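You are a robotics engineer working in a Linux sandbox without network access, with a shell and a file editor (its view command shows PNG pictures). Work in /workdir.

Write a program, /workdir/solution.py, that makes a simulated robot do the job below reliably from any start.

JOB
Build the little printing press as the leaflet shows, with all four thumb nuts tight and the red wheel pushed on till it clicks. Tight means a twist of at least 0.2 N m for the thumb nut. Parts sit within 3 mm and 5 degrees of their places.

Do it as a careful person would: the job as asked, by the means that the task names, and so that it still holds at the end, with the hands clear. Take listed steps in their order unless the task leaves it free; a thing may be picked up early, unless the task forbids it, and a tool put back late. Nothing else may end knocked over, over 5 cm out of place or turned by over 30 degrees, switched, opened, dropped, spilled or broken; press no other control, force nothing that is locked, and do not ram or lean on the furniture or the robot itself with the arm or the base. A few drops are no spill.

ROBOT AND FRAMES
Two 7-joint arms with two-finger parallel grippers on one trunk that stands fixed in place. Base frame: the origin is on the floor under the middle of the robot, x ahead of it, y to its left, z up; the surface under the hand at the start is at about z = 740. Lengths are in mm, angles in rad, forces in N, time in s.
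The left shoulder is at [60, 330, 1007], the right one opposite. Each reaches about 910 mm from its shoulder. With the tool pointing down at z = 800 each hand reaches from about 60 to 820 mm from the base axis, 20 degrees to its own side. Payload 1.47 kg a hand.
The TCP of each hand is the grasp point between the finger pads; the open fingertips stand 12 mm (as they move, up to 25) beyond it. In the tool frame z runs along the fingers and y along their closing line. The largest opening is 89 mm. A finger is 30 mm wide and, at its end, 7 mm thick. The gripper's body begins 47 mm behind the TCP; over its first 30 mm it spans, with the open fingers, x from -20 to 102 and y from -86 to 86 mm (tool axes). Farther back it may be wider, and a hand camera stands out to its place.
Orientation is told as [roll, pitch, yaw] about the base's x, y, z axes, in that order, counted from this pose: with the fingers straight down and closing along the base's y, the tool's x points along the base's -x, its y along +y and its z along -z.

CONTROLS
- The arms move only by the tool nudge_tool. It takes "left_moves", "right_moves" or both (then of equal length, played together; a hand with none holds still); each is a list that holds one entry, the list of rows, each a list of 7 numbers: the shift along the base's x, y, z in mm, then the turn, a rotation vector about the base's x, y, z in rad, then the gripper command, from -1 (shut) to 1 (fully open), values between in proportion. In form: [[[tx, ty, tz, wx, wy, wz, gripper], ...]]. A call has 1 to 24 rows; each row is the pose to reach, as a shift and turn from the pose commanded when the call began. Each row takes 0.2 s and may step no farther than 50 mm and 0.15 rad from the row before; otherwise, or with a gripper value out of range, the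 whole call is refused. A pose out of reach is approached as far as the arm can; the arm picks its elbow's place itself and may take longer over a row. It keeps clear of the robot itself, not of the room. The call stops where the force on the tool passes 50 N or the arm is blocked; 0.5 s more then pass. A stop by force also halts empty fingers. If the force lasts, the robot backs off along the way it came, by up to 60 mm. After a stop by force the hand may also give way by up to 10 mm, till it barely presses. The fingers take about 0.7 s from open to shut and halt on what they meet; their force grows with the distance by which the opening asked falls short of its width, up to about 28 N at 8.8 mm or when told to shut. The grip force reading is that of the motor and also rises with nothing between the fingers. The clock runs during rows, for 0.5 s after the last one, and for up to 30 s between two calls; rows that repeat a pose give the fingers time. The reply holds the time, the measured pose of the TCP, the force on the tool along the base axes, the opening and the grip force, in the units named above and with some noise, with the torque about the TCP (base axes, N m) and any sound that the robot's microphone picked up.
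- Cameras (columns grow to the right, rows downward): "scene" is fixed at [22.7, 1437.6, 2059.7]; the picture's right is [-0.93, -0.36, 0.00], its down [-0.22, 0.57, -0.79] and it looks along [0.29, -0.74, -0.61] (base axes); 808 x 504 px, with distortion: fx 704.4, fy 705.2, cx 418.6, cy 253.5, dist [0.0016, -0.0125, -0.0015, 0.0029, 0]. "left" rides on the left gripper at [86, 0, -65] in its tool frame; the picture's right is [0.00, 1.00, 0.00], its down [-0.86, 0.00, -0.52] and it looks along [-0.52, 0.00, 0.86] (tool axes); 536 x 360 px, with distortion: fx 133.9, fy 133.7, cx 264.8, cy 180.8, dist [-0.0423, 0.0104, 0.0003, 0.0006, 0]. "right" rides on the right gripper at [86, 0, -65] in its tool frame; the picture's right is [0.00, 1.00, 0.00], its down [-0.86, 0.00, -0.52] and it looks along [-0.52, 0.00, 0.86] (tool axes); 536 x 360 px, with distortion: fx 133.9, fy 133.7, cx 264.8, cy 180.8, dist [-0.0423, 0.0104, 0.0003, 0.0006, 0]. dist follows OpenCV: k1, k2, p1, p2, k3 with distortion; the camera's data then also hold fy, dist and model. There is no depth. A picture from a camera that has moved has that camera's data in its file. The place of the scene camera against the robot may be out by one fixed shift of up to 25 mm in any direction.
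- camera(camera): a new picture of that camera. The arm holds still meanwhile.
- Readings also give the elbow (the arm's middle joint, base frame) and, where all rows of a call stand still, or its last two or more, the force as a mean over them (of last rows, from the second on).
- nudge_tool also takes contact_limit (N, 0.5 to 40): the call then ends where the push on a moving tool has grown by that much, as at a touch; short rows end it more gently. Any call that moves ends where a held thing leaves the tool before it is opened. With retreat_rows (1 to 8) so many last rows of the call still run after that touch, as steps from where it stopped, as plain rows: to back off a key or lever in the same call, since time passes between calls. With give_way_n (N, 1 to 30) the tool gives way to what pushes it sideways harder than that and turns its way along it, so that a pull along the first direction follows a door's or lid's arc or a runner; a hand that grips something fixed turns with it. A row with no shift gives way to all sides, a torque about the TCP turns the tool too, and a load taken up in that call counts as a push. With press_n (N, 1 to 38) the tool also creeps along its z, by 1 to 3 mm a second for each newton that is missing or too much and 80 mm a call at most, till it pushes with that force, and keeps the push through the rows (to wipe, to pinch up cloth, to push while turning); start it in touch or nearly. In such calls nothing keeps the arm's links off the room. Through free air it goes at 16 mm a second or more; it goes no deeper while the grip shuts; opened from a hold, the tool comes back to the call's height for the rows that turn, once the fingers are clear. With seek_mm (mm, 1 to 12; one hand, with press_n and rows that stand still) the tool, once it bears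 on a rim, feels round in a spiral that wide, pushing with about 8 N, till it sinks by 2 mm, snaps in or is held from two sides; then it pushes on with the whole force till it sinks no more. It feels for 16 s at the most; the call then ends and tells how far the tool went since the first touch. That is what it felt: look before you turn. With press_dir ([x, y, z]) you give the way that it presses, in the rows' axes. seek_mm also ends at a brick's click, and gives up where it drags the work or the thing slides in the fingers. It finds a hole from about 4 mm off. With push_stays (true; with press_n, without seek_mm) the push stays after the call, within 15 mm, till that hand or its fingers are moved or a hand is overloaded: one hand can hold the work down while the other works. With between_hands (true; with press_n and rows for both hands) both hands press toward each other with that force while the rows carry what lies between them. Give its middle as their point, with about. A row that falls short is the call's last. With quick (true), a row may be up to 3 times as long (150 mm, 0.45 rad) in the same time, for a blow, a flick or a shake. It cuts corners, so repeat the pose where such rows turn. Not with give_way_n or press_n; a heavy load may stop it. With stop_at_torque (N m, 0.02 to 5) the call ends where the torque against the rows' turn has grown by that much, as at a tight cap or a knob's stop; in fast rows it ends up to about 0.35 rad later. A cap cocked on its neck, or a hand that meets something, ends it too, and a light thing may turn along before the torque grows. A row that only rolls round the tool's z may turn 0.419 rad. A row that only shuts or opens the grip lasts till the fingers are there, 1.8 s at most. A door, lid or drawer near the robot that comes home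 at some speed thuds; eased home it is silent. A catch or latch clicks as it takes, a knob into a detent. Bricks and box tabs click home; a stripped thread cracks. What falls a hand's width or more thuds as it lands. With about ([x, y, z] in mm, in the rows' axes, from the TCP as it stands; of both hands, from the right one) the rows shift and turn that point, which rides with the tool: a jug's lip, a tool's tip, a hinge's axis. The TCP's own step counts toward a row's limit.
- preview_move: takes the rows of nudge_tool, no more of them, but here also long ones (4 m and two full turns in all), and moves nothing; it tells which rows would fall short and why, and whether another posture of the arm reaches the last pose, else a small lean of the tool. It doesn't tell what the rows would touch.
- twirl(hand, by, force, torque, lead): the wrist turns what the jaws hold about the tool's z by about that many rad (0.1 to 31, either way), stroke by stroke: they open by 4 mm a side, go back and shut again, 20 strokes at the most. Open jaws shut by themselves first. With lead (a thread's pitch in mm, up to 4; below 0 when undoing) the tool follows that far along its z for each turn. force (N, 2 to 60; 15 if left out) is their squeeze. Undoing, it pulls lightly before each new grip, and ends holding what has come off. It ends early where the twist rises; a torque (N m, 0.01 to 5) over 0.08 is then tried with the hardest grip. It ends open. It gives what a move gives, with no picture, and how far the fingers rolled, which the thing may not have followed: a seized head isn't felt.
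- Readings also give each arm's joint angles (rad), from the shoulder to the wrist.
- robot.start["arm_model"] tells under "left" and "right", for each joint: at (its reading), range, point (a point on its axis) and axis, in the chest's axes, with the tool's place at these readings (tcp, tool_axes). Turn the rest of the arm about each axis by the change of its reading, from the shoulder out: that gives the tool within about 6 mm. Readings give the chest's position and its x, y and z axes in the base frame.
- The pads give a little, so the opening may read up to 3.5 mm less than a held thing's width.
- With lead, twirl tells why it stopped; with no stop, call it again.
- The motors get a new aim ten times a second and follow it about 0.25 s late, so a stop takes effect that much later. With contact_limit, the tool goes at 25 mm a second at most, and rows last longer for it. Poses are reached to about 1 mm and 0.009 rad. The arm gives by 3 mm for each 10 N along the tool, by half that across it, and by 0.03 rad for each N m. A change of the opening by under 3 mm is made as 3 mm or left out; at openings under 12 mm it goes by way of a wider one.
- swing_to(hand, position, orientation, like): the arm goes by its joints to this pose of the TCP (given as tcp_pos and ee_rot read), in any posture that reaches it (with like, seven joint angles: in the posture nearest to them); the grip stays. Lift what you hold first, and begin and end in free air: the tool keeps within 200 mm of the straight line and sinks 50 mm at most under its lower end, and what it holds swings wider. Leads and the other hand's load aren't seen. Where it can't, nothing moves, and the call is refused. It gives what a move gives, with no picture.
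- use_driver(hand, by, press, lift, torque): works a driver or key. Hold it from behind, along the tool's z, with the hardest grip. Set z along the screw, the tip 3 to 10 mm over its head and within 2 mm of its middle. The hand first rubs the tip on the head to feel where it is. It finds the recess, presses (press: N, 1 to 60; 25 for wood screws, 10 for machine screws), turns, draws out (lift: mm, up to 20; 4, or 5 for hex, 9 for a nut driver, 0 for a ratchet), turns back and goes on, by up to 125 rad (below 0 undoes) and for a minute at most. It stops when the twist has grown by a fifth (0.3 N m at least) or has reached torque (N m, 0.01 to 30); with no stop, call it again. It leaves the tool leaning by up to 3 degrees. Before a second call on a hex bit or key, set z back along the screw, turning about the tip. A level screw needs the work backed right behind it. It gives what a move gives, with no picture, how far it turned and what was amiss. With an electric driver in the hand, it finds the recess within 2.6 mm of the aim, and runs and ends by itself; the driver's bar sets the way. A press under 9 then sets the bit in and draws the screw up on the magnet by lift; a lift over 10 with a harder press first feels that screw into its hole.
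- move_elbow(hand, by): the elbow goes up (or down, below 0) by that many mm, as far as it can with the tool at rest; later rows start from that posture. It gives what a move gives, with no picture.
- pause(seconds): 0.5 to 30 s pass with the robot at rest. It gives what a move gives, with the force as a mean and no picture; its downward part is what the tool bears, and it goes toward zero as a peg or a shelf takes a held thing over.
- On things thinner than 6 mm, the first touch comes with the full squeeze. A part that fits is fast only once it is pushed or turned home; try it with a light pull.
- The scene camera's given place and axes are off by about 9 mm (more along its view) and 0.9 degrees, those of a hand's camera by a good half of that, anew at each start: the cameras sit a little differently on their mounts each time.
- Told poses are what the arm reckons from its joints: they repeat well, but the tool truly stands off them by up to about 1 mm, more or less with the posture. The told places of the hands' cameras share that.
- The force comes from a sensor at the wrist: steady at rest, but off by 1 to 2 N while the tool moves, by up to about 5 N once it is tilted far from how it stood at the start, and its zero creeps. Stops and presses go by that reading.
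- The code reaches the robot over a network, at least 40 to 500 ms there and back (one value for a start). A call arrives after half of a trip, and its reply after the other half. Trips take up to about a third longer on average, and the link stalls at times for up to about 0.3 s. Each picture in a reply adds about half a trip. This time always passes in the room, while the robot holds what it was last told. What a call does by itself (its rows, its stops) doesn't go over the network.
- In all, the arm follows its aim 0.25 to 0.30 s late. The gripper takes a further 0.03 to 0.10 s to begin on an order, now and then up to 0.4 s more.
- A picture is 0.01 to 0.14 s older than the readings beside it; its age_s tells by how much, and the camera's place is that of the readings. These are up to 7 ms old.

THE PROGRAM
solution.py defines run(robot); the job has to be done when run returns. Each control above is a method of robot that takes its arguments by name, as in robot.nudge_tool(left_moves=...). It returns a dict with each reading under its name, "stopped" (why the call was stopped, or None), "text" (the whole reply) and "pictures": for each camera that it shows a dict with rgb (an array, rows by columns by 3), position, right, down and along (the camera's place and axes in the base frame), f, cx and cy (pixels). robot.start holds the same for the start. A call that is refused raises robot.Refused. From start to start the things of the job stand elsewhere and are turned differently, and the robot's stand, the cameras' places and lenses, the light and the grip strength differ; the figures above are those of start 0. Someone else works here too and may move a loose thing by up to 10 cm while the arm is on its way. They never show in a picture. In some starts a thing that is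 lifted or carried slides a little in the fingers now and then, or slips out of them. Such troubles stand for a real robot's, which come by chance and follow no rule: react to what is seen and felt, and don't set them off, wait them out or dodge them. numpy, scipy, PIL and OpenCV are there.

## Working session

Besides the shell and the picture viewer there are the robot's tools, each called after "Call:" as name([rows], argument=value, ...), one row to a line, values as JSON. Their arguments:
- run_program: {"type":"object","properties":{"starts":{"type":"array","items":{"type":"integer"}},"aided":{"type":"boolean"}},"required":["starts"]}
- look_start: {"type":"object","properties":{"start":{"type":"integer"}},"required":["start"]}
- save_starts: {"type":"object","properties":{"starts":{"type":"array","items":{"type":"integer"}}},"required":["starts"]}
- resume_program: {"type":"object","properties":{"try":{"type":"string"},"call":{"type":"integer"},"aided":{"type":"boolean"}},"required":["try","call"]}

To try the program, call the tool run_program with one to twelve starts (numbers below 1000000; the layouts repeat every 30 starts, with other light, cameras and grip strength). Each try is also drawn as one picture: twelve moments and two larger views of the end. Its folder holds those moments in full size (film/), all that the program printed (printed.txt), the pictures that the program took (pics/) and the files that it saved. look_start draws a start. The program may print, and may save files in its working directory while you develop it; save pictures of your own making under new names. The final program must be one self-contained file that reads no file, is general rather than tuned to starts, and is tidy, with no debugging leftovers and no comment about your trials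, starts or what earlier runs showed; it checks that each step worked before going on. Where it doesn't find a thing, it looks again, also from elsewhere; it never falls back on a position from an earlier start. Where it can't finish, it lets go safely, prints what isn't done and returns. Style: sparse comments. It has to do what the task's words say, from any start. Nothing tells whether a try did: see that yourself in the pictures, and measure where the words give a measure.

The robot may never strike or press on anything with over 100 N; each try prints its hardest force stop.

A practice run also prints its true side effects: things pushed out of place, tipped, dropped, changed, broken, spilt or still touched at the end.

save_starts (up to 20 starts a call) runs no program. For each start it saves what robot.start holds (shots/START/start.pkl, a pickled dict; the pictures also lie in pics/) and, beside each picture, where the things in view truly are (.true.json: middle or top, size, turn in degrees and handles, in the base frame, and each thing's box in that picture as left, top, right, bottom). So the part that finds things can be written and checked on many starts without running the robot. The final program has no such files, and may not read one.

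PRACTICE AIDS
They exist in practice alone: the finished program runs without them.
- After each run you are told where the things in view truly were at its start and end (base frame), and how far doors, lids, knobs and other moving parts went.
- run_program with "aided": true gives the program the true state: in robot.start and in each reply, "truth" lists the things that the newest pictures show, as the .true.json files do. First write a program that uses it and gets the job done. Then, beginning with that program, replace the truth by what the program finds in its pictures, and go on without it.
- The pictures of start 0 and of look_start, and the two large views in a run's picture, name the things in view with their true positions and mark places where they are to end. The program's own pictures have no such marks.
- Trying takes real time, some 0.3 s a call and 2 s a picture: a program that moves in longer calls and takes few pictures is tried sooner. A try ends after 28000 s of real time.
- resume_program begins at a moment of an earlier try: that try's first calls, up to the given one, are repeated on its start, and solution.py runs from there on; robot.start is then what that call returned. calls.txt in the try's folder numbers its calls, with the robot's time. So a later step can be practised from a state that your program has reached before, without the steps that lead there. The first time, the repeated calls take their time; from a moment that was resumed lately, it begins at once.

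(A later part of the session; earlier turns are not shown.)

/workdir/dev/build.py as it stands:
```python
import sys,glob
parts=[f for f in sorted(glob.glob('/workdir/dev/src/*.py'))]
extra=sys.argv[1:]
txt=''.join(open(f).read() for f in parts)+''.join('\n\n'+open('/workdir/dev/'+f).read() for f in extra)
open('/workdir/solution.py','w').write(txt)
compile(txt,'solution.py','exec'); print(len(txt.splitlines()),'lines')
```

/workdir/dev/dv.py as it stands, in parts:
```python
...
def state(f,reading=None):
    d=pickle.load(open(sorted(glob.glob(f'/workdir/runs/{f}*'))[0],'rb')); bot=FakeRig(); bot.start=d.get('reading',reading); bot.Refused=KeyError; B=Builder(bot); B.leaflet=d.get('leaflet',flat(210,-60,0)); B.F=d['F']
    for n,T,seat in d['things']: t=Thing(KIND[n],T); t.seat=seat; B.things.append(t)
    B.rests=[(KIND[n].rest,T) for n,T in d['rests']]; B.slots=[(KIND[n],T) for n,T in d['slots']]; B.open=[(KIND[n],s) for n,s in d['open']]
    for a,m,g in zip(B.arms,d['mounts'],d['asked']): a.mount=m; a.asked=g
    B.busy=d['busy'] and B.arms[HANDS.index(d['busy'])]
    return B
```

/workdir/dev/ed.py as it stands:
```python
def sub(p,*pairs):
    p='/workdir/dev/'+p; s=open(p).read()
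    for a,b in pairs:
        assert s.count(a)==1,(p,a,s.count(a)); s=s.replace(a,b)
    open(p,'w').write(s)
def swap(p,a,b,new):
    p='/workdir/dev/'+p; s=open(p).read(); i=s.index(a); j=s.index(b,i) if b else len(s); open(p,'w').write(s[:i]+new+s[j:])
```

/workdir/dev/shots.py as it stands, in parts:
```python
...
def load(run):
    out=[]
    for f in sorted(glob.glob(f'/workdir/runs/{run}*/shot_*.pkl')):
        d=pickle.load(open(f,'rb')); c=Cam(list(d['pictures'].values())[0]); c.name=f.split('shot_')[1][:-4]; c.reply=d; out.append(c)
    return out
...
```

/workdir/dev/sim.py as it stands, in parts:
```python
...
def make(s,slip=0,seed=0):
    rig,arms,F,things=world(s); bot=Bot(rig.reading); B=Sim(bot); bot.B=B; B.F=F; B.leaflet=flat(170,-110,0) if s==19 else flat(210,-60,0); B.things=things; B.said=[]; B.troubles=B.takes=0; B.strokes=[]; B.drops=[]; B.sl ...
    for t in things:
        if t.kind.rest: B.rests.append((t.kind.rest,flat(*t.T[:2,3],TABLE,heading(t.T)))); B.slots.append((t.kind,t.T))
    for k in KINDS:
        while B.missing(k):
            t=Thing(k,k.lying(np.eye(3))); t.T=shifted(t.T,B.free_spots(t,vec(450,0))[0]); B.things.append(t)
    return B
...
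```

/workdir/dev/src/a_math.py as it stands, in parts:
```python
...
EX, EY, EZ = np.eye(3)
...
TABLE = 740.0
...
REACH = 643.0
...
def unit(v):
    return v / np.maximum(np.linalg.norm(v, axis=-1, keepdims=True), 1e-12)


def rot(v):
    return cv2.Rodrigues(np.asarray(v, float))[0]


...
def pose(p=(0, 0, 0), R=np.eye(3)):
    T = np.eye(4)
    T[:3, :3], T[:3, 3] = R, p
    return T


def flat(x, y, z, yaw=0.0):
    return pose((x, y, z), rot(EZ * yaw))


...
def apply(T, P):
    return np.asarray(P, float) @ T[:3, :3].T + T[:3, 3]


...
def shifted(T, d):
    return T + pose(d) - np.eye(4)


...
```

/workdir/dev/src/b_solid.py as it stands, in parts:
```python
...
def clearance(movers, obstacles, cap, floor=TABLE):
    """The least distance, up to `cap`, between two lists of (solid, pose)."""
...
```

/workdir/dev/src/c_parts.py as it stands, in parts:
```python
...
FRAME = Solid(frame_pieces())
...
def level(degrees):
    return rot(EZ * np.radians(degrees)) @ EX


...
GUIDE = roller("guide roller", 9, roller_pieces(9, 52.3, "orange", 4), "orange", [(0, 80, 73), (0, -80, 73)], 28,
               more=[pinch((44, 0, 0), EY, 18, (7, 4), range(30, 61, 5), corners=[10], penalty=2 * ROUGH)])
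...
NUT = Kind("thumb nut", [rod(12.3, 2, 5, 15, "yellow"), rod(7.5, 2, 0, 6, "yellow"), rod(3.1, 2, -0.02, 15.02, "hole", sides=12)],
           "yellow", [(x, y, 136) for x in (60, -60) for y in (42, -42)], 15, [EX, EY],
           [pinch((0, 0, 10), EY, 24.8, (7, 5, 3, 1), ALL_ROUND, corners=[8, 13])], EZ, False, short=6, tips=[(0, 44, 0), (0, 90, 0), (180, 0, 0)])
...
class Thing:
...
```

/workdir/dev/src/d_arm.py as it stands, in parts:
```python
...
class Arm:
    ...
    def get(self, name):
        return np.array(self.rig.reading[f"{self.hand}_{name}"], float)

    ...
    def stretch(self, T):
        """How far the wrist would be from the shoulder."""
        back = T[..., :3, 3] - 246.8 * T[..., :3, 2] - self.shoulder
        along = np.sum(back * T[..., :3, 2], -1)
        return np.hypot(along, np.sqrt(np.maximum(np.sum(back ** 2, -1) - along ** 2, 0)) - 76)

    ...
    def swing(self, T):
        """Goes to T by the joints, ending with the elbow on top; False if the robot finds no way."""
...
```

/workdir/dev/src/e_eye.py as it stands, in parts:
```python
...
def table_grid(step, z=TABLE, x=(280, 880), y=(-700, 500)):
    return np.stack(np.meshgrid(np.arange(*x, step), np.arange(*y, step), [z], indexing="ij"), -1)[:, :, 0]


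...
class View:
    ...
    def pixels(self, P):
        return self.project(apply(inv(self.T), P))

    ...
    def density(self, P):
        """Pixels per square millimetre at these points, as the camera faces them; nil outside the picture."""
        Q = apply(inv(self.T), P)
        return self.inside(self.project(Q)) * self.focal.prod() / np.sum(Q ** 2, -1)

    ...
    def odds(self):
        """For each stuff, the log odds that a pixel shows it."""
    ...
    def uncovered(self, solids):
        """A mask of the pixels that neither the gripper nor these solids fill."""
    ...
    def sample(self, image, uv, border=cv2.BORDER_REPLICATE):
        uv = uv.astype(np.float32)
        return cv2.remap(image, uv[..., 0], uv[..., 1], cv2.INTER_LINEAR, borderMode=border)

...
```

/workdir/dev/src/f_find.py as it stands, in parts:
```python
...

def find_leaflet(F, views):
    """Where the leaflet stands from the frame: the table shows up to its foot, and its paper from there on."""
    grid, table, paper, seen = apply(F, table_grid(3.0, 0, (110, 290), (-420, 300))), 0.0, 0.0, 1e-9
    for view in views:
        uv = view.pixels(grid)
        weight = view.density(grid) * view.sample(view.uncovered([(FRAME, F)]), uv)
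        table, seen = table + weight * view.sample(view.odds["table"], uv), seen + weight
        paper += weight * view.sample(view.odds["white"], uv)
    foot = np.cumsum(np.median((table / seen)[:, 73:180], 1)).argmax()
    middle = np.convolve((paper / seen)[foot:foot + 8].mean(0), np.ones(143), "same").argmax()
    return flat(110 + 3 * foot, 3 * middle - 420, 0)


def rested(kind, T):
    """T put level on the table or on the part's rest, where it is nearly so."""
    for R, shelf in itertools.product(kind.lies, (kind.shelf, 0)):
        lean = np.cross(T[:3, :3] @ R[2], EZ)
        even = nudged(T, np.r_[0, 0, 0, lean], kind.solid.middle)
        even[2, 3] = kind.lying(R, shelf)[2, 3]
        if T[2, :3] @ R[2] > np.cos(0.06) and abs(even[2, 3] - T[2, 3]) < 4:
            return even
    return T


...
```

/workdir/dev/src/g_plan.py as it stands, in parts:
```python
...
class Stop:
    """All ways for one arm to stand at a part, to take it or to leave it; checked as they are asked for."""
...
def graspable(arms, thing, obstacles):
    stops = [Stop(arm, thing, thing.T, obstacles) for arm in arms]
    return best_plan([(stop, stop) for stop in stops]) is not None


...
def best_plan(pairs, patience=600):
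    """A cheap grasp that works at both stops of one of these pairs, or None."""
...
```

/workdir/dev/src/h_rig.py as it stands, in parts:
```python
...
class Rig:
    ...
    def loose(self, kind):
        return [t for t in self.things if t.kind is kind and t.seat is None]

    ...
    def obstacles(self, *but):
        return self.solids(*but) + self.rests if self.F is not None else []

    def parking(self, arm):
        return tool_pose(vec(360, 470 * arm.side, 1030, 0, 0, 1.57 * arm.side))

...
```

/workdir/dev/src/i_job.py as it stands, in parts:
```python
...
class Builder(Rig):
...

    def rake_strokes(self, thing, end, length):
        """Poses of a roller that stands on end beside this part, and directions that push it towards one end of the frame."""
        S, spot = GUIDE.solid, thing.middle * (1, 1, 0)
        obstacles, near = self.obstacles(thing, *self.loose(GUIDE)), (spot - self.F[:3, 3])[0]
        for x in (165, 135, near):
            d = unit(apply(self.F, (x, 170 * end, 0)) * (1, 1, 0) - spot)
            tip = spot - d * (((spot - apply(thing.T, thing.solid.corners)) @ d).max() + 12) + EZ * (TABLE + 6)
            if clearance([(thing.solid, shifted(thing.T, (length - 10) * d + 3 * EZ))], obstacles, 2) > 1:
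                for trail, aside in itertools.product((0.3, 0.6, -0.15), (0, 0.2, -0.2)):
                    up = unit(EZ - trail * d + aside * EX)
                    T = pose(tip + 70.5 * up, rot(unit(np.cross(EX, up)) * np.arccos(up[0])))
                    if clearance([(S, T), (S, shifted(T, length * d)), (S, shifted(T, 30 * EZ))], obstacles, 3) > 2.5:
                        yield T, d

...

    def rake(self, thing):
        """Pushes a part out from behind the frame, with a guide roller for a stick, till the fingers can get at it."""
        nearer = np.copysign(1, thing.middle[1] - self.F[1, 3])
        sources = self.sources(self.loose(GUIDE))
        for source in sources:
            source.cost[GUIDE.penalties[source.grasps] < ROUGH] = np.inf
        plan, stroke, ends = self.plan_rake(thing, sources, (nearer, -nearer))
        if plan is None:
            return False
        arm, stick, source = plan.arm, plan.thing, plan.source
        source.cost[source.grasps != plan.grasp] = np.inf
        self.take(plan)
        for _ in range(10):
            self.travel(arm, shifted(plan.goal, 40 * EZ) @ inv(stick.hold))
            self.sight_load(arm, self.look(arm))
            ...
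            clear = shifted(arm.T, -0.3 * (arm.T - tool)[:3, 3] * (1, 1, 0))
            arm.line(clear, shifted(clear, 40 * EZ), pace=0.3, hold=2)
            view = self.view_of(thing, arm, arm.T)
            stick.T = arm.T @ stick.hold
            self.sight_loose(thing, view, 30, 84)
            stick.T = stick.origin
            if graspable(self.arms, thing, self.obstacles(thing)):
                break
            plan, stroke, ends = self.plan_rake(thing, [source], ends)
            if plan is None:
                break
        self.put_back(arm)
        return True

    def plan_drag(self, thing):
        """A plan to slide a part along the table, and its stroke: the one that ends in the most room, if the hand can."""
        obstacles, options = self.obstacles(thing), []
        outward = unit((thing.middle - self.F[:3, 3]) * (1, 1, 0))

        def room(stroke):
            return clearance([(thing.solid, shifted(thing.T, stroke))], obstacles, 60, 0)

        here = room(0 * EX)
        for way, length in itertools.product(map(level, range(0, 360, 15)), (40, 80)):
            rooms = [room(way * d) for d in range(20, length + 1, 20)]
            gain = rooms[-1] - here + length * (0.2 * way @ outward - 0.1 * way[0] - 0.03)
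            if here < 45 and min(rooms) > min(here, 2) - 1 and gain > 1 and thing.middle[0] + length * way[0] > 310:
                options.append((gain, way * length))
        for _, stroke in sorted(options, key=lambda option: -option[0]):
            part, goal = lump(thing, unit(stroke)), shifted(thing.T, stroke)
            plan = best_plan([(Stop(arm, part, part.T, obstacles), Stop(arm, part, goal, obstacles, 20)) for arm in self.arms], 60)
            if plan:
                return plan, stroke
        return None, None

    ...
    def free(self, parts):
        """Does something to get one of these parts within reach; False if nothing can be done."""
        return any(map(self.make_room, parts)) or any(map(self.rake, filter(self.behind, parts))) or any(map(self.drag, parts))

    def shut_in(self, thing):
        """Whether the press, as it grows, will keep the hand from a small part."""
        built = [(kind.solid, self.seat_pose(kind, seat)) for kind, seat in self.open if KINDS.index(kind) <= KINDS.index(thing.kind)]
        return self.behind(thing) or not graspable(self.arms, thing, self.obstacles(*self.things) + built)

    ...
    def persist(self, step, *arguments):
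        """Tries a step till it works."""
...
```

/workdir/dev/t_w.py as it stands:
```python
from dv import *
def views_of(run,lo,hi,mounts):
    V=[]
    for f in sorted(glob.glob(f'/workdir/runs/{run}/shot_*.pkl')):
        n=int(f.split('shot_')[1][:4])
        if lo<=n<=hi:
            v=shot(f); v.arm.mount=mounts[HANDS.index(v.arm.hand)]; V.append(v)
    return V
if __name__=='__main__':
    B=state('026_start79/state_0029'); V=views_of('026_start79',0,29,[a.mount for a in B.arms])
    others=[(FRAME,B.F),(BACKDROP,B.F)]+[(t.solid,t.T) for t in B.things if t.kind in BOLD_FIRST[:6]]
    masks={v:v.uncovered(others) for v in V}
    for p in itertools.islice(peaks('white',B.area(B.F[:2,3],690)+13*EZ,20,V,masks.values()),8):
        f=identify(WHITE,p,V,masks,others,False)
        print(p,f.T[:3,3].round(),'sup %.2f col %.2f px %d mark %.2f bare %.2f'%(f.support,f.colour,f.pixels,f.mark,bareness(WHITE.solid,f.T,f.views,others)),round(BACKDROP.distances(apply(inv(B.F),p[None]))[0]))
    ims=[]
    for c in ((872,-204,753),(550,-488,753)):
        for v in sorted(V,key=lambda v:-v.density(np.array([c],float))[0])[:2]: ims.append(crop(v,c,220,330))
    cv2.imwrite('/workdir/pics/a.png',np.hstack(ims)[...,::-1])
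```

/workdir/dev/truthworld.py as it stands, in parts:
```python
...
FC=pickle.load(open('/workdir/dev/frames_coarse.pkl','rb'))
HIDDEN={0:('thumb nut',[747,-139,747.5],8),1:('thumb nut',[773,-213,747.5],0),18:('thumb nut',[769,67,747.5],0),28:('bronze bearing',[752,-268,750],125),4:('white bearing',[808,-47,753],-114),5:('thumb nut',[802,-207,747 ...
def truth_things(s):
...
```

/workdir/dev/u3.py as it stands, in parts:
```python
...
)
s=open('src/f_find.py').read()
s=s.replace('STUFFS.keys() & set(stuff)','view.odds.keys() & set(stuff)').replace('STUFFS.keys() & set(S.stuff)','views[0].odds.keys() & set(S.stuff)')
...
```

View /workdir/pics/a.png

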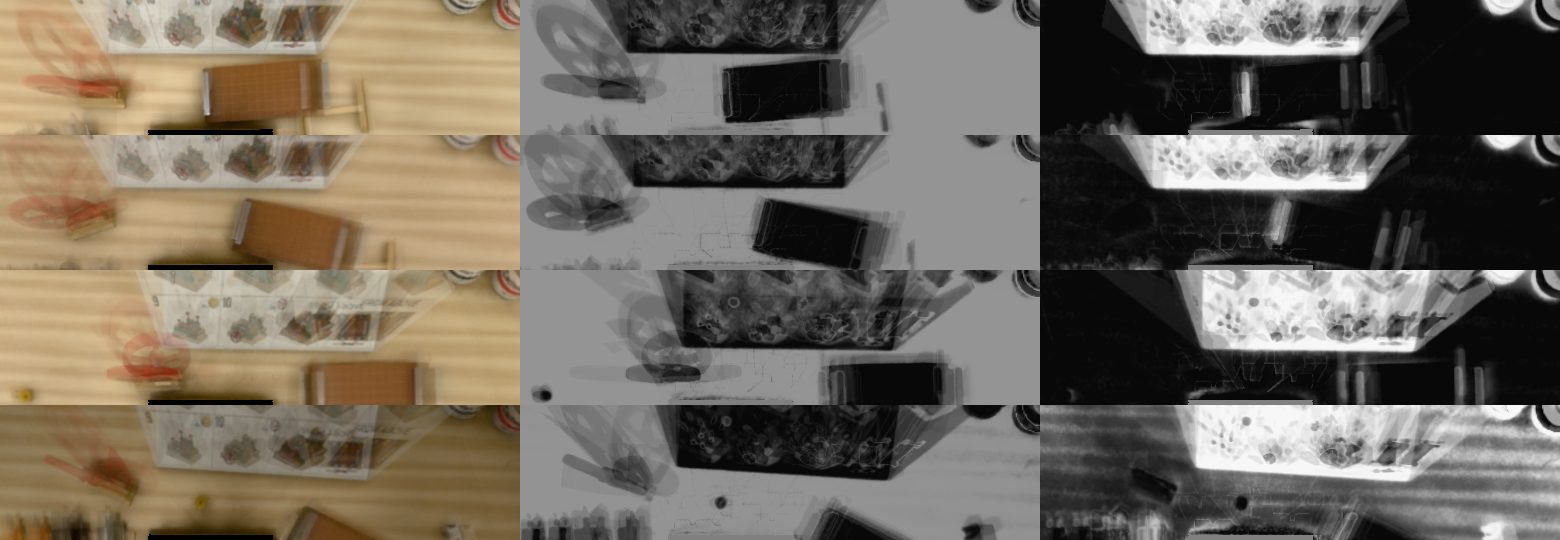

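```bash
cd /workdir/dev; export OMP_NUM_THREADS=1 OPENBLAS_NUM_THREADS=1; python - <<'E'
from ed import *
s=open('src/f_find.py').read()
a=s.index('def find_leaflet'); b=s.index('def rested')
s=s[:a]+'''def find_leaflet(F, views):
    """Where the leaflet stands from the frame: at the longest edge from which on paper shows."""
    grid, paper, seen = apply(F, table_grid(3.0, 0, (110, 300), (-480, 420))), 0.0, 1e-9
    for view in views:
        uv = view.pixels(grid)
        weight = view.density(grid) * view.sample(view.uncovered([(FRAME, F)]), uv)
        paper, seen = paper + weight * view.sample(view.odds["white"], uv), seen + weight
    edge = cv2.matchTemplate(np.float32(paper / seen), np.float32(np.outer(np.repeat([-1, 1], 6), np.ones(143))), cv2.TM_CCORR)
    foot, middle = np.unravel_index(edge.argmax(), edge.shape)
    return flat(110 + 3 * (foot + 5), 3 * (middle + 71) - 480, 0)


'''+s[b:]
open('src/f_find.py','w').write(s)
E
cat > t_leaf6.py <<'E'
from t_w import *
import os
res={}
for run in sorted(glob.glob('/workdir/runs/02[1267]_*')+glob.glob('/workdir/runs/031_*')):
    run=os.path.basename(run); lay=int(run[9:])%30
    st=sorted(glob.glob(f'/workdir/runs/{run}/state_*'))
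    if not st: continue
    n=int(st[0][-8:-4]); d=pickle.load(open(st[0],'rb'))
    V=views_of(run,0,n,d['mounts']); res.setdefault(lay,[]).append((find_leaflet(d['F'],V)[:2,3].round(), d['leaflet'][:2,3].round() if 'leaflet' in d else ''))
for k in sorted(res): print(k,*[f'{a}{b}' for a,b in res[k]])
E
python t_leaf6.py
```

```text
0 [221. -66.] [221. -66.]
1 [218. -30.]
2 [203. -63.]
3 [218. -30.]
4 [218. -15.][215. -15.]
5 [206. -81.]
6 [212. -54.]
7 [206. -93.][206. -96.]
8 [197.   9.]
10 [212. -21.]
11 [ 188. -129.][ 194. -114.] [ 185. -135.][ 194. -114.]
12 [227. -81.] [227. -81.]
13 [203. -93.][206. -93.]
14 [227. -57.]
15 [182. -96.][185. -96.]
16 [203.  21.][206.  21.]
17 [206.  15.][212.   9.]
18 [212. -30.]
19 [ 167. -120.] [ 167. -120.][ 170. -120.] [ 167. -123.][ 170. -120.]
20 [227. -60.][227. -60.]
21 [212.  -9.]
23 [221. -21.][221. -21.]
24 [218.  -6.][ 110. -420.]
25 [203. -21.]
26 [227.  42.][227.  42.]
27 [215. -18.][218. -18.]
28 [209. -21.]
29 [221. -18.][221. -18.]
```

```bash
cd /workdir/dev; export OMP_NUM_THREADS=1 OPENBLAS_NUM_THREADS=1; sed -n 5,36p ../runs/031_start71/log.txt | cut -c1-150; cat > t_map.py <<'E'
from dv import *
B=state('031_start71/state_0027'); B.leaflet=flat(188,-129,0)
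nut=[t for t in B.loose(NUT) if t.middle[0]>750][0]; T0=nut.T; m=nut.middle
ys=range(200,-201,-20)
print('     '+''.join(f'{y:5d}' for y in ys))
for x in range(175,84,-10):
    row=''
    for y in ys:
        nut.T=shifted(T0,(apply(B.F,(x,y,0))-m)*(1,1,0)); ob=B.obstacles(nut)
        c='#' if clearance([(nut.solid,shifted(nut.T,EZ))],ob,2)<0 else 'G' if graspable(B.arms,nut,ob) else 'd' if B.plan_drag(nut)[0] else '.'
        row+='    '+c
    print(f'{x:5d}'+row,flush=True)
E
time timeout 560 python t_map.py
```

```text
  27     52   F [ 649.7  -100.64  739.96] -0.05 [ 194. -114.] 16 things []
  27     52 shift
  27     52 make_room thumb nut@[783. -82. 748.]
  27     52 rake thumb nut@[783. -82. 748.]
  27     52   take <right guide roller@[681. 224. 757.] w18 gap28 d0 [   2.  -50. -178.]->[-21. -19. -68.]>
  30     74     examine 0.34 [-0.5  1.1  0.2  0.  -0.  -0.5] truth-est [ 0.3 -0.2 -0.1]
  31     80     creep [0.2 0.4 0.8] [0.2 0.1 0.4] 
  33     83     held gap 17.9 truth-est [ 0.3 -0.2 27.9]
  36     93   load 0.57 [ 1.  -0.7 -0.4  0.1  0.4 -0.1] truth-est [ 0.3  0.5 -0.7]
  38     98   creep [-0.2 -0.1 -0.1] [ 0.   0.3 -0.1] 
  39    102   creep [-0.3 -0.  -0.1] [ 0.2 -0.4 -0.2] 
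  42    106   examine 0.12 [ 3.8  6.8 -0.   0.   0.   2.7] truth-est [ 0.8  0.7 -0.5]
  44    111   load 0.59 [ 0.3  0.4  0.1  0.  -0.2 -0. ] truth-est [ 0.8  0.9 -0.5]
  46    117   creep [-0.2  0.2 -0.3] [ 0.1 -0.1  0.1] 
  47    121   creep [-0.1 -0.1  0.1] [ 0.   0.2 -0.2] 
  50    125   examine 0.54 [ 2.   6.5  0.  -0.  -0.  -0.3] truth-est [ 1.3  0.7 -0.6]
  52    128   load 0.58 [ 0.  -0.3 -0.3 -0.   0.1  0. ] truth-est [ 1.1  0.5 -1. ]
  54    134   creep [ 0.5 -0.3  0.1] [-0.2  0.3  0.1] 
  55    138   creep [-0.4  0.6  0.3] [ 0.3 -0.3  0. ] 
  58    142   examine 0.36 [ 2.1  7.1 -0.  -0.  -0.  -2.1] truth-est [ 0.   0.7 -0.5]
  62    160   load 0.66 [-0.   0.7 -0.6 -0.1  0.2  0.1] truth-est [ 0.8  2.  -0.6]
  64    166   creep [-0.3 -0.2 -0.5] [-0.1  0.   0.1] 
  65    169   creep [-0.7  0.3 -0.1] [ 0.2 -0.2 -0.1] 
  68    173   forget thumb nut@[806.  25. 748.] True
  68    173   !! Trouble the thumb nut is not where it was
  68    173 put_back right
  68    173   set_down right
  71    186     load 0.73 [-0.9  0.4  0.2  0.1 -0.5 -0.1] truth-est [ 1.   0.6 -0.4]
  73    190     creep [0.3 0.4 4.7] [-0.1 -0.3  1.1] STOP
  75    194 search_near [806.  25.]
  82    209   near [806.  25.] ['wheel@[817.  92. 797.] lie0 truth-est [ 0.7 -0.3  0.8]', 'thumb nut@[808.  28. 747.] lie0 truth-est [ 0.6  0.5 -0.3]'
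  82    209 shift
       200  180  160  140  120  100   80   60   40   20    0  -20  -40  -60  -80 -100 -120 -140 -160 -180 -200
  175    #    #    #    #    .    #    #    #    #    #    #    #    #    #    #    #    #    #    #    #    #
  165    #    #    #    #    .    .    .    .    .    .    .    .    .    .    d    d    G    G    G    G    G
  155    #    #    #    #    .    .    .    .    .    .    .    .    G    G    G    G    G    G    G    G    G
  145    #    #    #    #    .    .    .    .    .    G    .    .    G    G    G    G    G    G    G    G    G
  135    #    #    #    .    .    .    .    .    .    .    .    .    .    G    G    G    G    G    G    #    G
  125    .    #    #    .    G    G    .    .    .    .    .    .    .    .    G    G    G    G    G    #    #
  115    .    G    #    G    G    .    .    .    .    .    .    .    .    .    G    G    G    G    G    #    #
  105    .    G    .    .    G    .    .    .    .    .    .    .    .    .    G    G    G    G    G    #    #
   95    #    #    .    G    .    .    .    .    .    .    .    .    .    .    .    d    G    .    #    #    #
   85    #    #    #    #    .    .    .    .    .    .    .    .    .    .    .    .    d    .    #    #    #
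real	3m34.240s
user	3m15.972s
sys	0m17.940s
```

```bash
cd /workdir/dev; export OMP_NUM_THREADS=1 OPENBLAS_NUM_THREADS=1; python - <<'E'
from ed import *
s=open('src/i_job.py').read()
a=s.index('    def rake_strokes'); b=s.index('    def rake(self')
s=s[:a]+'''    def ways_out(self, thing):
        """Directions in which a part can slide to where it can be gripped, those with the shortest way first."""
        obstacles, ways = self.obstacles(thing), range(0, 360, 15)
        for length in range(20, 260, 20):
            ends = {a: shifted(thing.T, length * level(a)) for a in ways}
            ways = [a for a in ways if clearance([(thing.solid, shifted(ends[a], 3 * EZ))], obstacles, 2) > 1]
            for a in list(ways):
                if all(graspable(self.arms, Thing(thing.kind, shifted(ends[a], x * EX)), obstacles) for x in (0, 7, -7)):
                    ways.remove(a)
                    yield level(a)

    def rake_poses(self, thing, stroke):
        """Poses of a roller that stands on end behind this part, ready to push it along."""
        S, spot, way = GUIDE.solid, thing.middle * (1, 1, 0), unit(stroke)
        obstacles = self.obstacles(thing, *self.loose(GUIDE))
        tip = spot - way * (((spot - apply(thing.T, thing.solid.corners)) @ way).max() + 12) + EZ * (TABLE + 6)
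        for trail, aside in itertools.product((0.3, 0.6, -0.15), (0, 0.2, -0.2)):
            up = unit(EZ - trail * way + aside * EX)
            T = pose(tip + 70.5 * up, rot(unit(np.cross(EX, up)) * np.arccos(up[0])))
            if clearance([(S, T), (S, shifted(T, stroke)), (S, shifted(T, 30 * EZ))], obstacles, 3) > 2.5:
                yield T

    def plan_rake(self, thing, sources):
        obstacles, sources = self.obstacles(*self.loose(GUIDE)), [source for source in sources if best_plan([(source, source)])]
        for way, length in ((way, length) for way in (self.ways_out(thing) if sources else ()) for length in (40, 26)):
            swept = obstacles + [(S, shifted(M, -length * way)) for S, M in obstacles]
            for T in self.rake_poses(thing, length * way):
                targets = {arm: Stop(arm, sources[0].thing, T, swept, 40) for arm in {source.arm for source in sources}}
                for arm, target in targets.items():
                    target.cost[arm.stretch(shifted(target.tools, length * way)) > REACH] = np.inf
                plan = best_plan([(source, targets[source.arm]) for source in sources], 60)
                if plan:
                    return plan, length * way
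        return None, None

'''+s[b:]
open('src/i_job.py','w').write(s)
sub('src/i_job.py',
('''        """Pushes a part out from behind the frame, with a guide roller for a stick, till the fingers can get at it."""
        nearer = np.copysign(1, thing.middle[1] - self.F[1, 3])
        sources = self.sources(self.loose(GUIDE))
''','''        """Pushes a part along, with a guide roller for a stick, till the fingers can get at it."""
        sources = self.sources([t for t in self.loose(GUIDE) if t is not thing])
'''),
("plan, stroke, ends = self.plan_rake(thing, sources, (nearer, -nearer))","plan, stroke = self.plan_rake(thing, sources)"),
("plan, stroke, ends = self.plan_rake(thing, [source], ends)","plan, stroke = self.plan_rake(thing, [source])"),
("        return any(map(self.make_room, parts)) or any(map(self.rake, filter(self.behind, parts))) or any(map(self.drag, parts))",
"""        return any(map(self.make_room, parts)) or any(map(self.rake, filter(self.behind, parts))) \\
            or any(map(self.drag, parts)) or any(map(self.rake, itertools.filterfalse(self.behind, parts)))"""))
E
cat > t_rk.py <<'E'
from sim import *
for s in eval(sys.argv[1]):
    B=make(s); B.leaflet={11:flat(186,-130,0),19:flat(167,-120,0),15:flat(182,-96,0),8:flat(197,9,0)}.get(s,B.leaflet)
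    for a in B.arms: a.swing(B.parking(a))
    bad=[t for t in B.things if not t.kind.rest and B.shut_in(t)]
    if not bad: continue
    print(s,[(t.kind.name,(t.middle-B.F[:3,3])[:2].round(),graspable(B.arms,t,B.obstacles(t))) for t in bad],flush=True); t0=time.time()
    _pr=B.plan_rake
    def pr(t,so):
        t1=time.time(); r=_pr(t,so); print('   rake',(t.middle-B.F[:3,3])[:2].round(),r[0] and r[0].arm.hand,r[1],round(time.time()-t1),flush=True); return r
    B.plan_rake=pr
    B.persist(B.clear_site); print('   left',[(t.kind.name,(t.middle-B.F[:3,3])[:2].round()) for t in B.things if not t.kind.rest and B.shut_in(t)],round(time.time()-t0),B.said,flush=True)
E
(timeout 550 python t_rk.py "[11,0,1,4,5,7,9]" > o0.txt 2>&1 &); timeout 550 python t_rk.py "[s for s in range(30) if s not in (11,0,1,4,5,7,9)]" > o1.txt 2>&1; sleep 20; cat o0.txt o1.txt | cut -c1-200
```

```text
0 [('thumb nut', array([ 97., -39.]), False)]
   rake [ 97. -39.] right [ 10.35 -38.64   0.  ] 25
   rake [103. -62.] right [ 10.35 -38.64   0.  ] 12
   left [] 59 ['HAND HITS -0.2 [ 760.61 -124.79  863.27    0.52    0.02   -1.6 ] take guide roller', 'HAND HITS -3.5 [ 759.06 -119.    863.27    0.52    0.02   -1.6 ] take guide roller']
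1 [('white bearing', array([141.,  -6.]), False), ('thumb nut', array([123., -63.]), False)]
   rake [123. -63.] right [40.  0.  0.] 2
   rake [141.  -6.] right [34.64 20.    0.  ] 1
   left [] 26 []
4 [('white bearing', array([158., -47.]), True)]
   left [] 12 []
5 [('thumb nut', array([152., -57.]), True)]
   left [] 17 []
7 [('bronze bearing', array([142., -78.]), True)]
   left [] 21 []
9 [('white bearing', array([141., -86.]), True)]
   left [] 16 []
2 [('white bearing', array([148., -96.]), True)]
   left [] 14 []
3 [('thumb nut', array([136.,  -9.]), False)]
   rake [136.  -9.] left [26.  0.  0.] 2
   left [] 25 []
14 [('bridge', array([155., -97.]), True)]
   left [] 15 []
16 [('thumb nut', array([141.,  19.]), False)]
   rake [141.  19.] left [40.  0.  0.] 1
   left [] 16 []
18 [('bridge', array([143., -91.]), True), ('thumb nut', array([119.,  -3.]), False), ('thumb nut', array([119.,  67.]), False)]
   rake [119.  67.] left [38.64 10.35  0.  ] 3
   rake [119.  -3.] left [40.  0.  0.] 8
   rake [143.  -3.] left [40.  0.  0.] 1
   left [] 46 []
26 [('bronze bearing', array([176., -42.]), True)]
   left [] 19 []
28 [('bronze bearing', array([102., -68.]), False)]
   rake [102. -68.] right [ -0. -40.   0.] 2
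   left [] 19 []
```

```bash
cd /workdir/dev; export OMP_NUM_THREADS=1 OPENBLAS_NUM_THREADS=1; python - <<'E'
from ed import *
sub('src/i_job.py',
('"""Directions in which a part can slide to where it can be gripped, those with the shortest way first."""','"""Straight ways along which a part can slide to where it can be gripped, the shortest first."""'),
("                    yield level(a)\n","                    yield length * level(a)\n"),
("""        for way, length in ((way, length) for way in (self.ways_out(thing) if sources else ()) for length in (40, 26)):
            swept = obstacles + [(S, shifted(M, -length * way)) for S, M in obstacles]
            for T in self.rake_poses(thing, length * way):
""","""        ways = self.ways_out(thing) if sources else ()
        for stroke in (length * unit(way) for way in ways for length in (40, 28) if length <= np.linalg.norm(way) + 9):
            swept = [(S, shifted(M, -share * stroke)) for S, M in obstacles for share in (0, 0.35, 0.7, 1)]
            for T in self.rake_poses(thing, stroke):
"""),
("shifted(target.tools, length * way)) > REACH","shifted(target.tools, stroke)) > REACH"),
("return plan, length * way\n","return plan, stroke\n"))
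sub('truthworld.py',("HIDDEN={","HIDDEN={11:('thumb nut',[783,-81,747.5],0),"))
E
(timeout 550 python t_rk.py "[11,0,1,28]" > o0.txt 2>&1 &); timeout 550 python t_rk.py "[3,16,18,15,8,19]" > o1.txt 2>&1; sleep 45; cat o0.txt o1.txt | cut -c1-200; grep -n "def rake" -A38 src/i_job.py | tail -40
```

```text
11 [('thumb nut', array([133.,  19.]), False)]
   rake [133.  19.] right [-10.35  38.64   0.  ] 23
   rake [127.  42.] right [ 0. 40.  0.] 16
   rake [127.  66.] right [ 0. 40.  0.] 11
   rake [127.  90.] right [ 7.25 27.05  0.  ] 5
   left [] 77 []
0 [('thumb nut', array([ 97., -39.]), False)]
   rake [ 97. -39.] right [ 10.35 -38.64   0.  ] 28
   rake [103. -62.] right [  7.25 -27.05   0.  ] 13
   left [] 64 []
1 [('white bearing', array([141.,  -6.]), False), ('thumb nut', array([123., -63.]), False)]
3 [('thumb nut', array([136.,  -9.]), False)]
   rake [136.  -9.] left [27.05  7.25  0.  ] 3
   left [] 27 []
16 [('thumb nut', array([141.,  19.]), False)]
   rake [141.  19.] left [28.  0.  0.] 1
   left [] 15 []
18 [('bridge', array([143., -91.]), True), ('thumb nut', array([119.,  -3.]), False), ('thumb nut', array([119.,  67.]), False)]
   rake [119.  67.] left [27.05  7.25  0.  ] 3
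   rake [119.  -3.] left [40.  0.  0.] 8
   rake [143.  -3.] left [28.  0.  0.] 2
   left [] 46 []
343-
344:    def rake(self, thing):
345-        """Pushes a part along, with a guide roller for a stick, till the fingers can get at it."""
346-        sources = self.sources([t for t in self.loose(GUIDE) if t is not thing])
347-        for source in sources:
348-            source.cost[GUIDE.penalties[source.grasps] < ROUGH] = np.inf
349-        plan, stroke = self.plan_rake(thing, sources)
350-        if plan is None:
351-            return False
352-        arm, stick, source = plan.arm, plan.thing, plan.source
353-        source.cost[source.grasps != plan.grasp] = np.inf
354-        self.take(plan)
355-        for _ in range(10):
356-            self.travel(arm, shifted(plan.goal, 40 * EZ) @ inv(stick.hold))
357-            self.sight_load(arm, self.look(arm))
358-            tool = plan.goal @ inv(stick.hold)
359-            if apart(tool, plan.goal @ plan.hold)[1] > 0.15:
360-                raise Trouble("the roller has swung in the fingers")
361-            arm.line(shifted(tool, 38 * EZ))
362-            if arm.creep(tool) < 3:
363-                arm.creep(shifted(tool, stroke), limit=6)
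364-                thing.T = shifted(thing.T, 0.6 * (arm.T - tool)[:3, 3] * (1, 1, 0))
365-            clear = shifted(arm.T, -0.3 * (arm.T - tool)[:3, 3] * (1, 1, 0))
366-            arm.line(clear, shifted(clear, 40 * EZ), pace=0.3, hold=2)
367-            view = self.view_of(thing, arm, arm.T)
368-            stick.T = arm.T @ stick.hold
369-            self.sight_loose(thing, view, 30, 84)
370-            stick.T = stick.origin
371-            if graspable(self.arms, thing, self.obstacles(thing)):
372-                break
373-            plan, stroke = self.plan_rake(thing, [source])
374-            if plan is None:
375-                break
376-        self.put_back(arm)
377-        return True
378-
379-    def plan_drag(self, thing):
380-        """A plan to slide a part along the table, and its stroke: the one that ends in the most room, if the hand can."""
381-        obstacles, options = self.obstacles(thing), []
382-        outward = unit((thing.middle - self.F[:3, 3]) * (1, 1, 0))
```

```bash
cd /workdir/dev; sleep 60; cat o0.txt | tail -8 | cut -c1-200; ps aux | grep t_rk | head -3
```

```text
   left [] 64 []
1 [('white bearing', array([141.,  -6.]), False), ('thumb nut', array([123., -63.]), False)]
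   rake [123. -63.] right [28.  0.  0.] 2
   rake [141.  -6.] right [24.25 14.    0.  ] 1
   left [] 31 []
28 [('bronze bearing', array([102., -68.]), False)]
   rake [102. -68.] right [ -0. -28.   0.] 2
   left [] 18 []
agent     9566  0.0  0.0   4320  2652 ?        S    00:13   0:00 grep t_rk
```

```bash
cd /workdir/dev; export OMP_NUM_THREADS=1 OPENBLAS_NUM_THREADS=1; python build.py xlog.py; (nohup nice python sim.py "range(30,60)" 0.15 > o0.txt 2>&1 &)
```

```text
2111 lines
```

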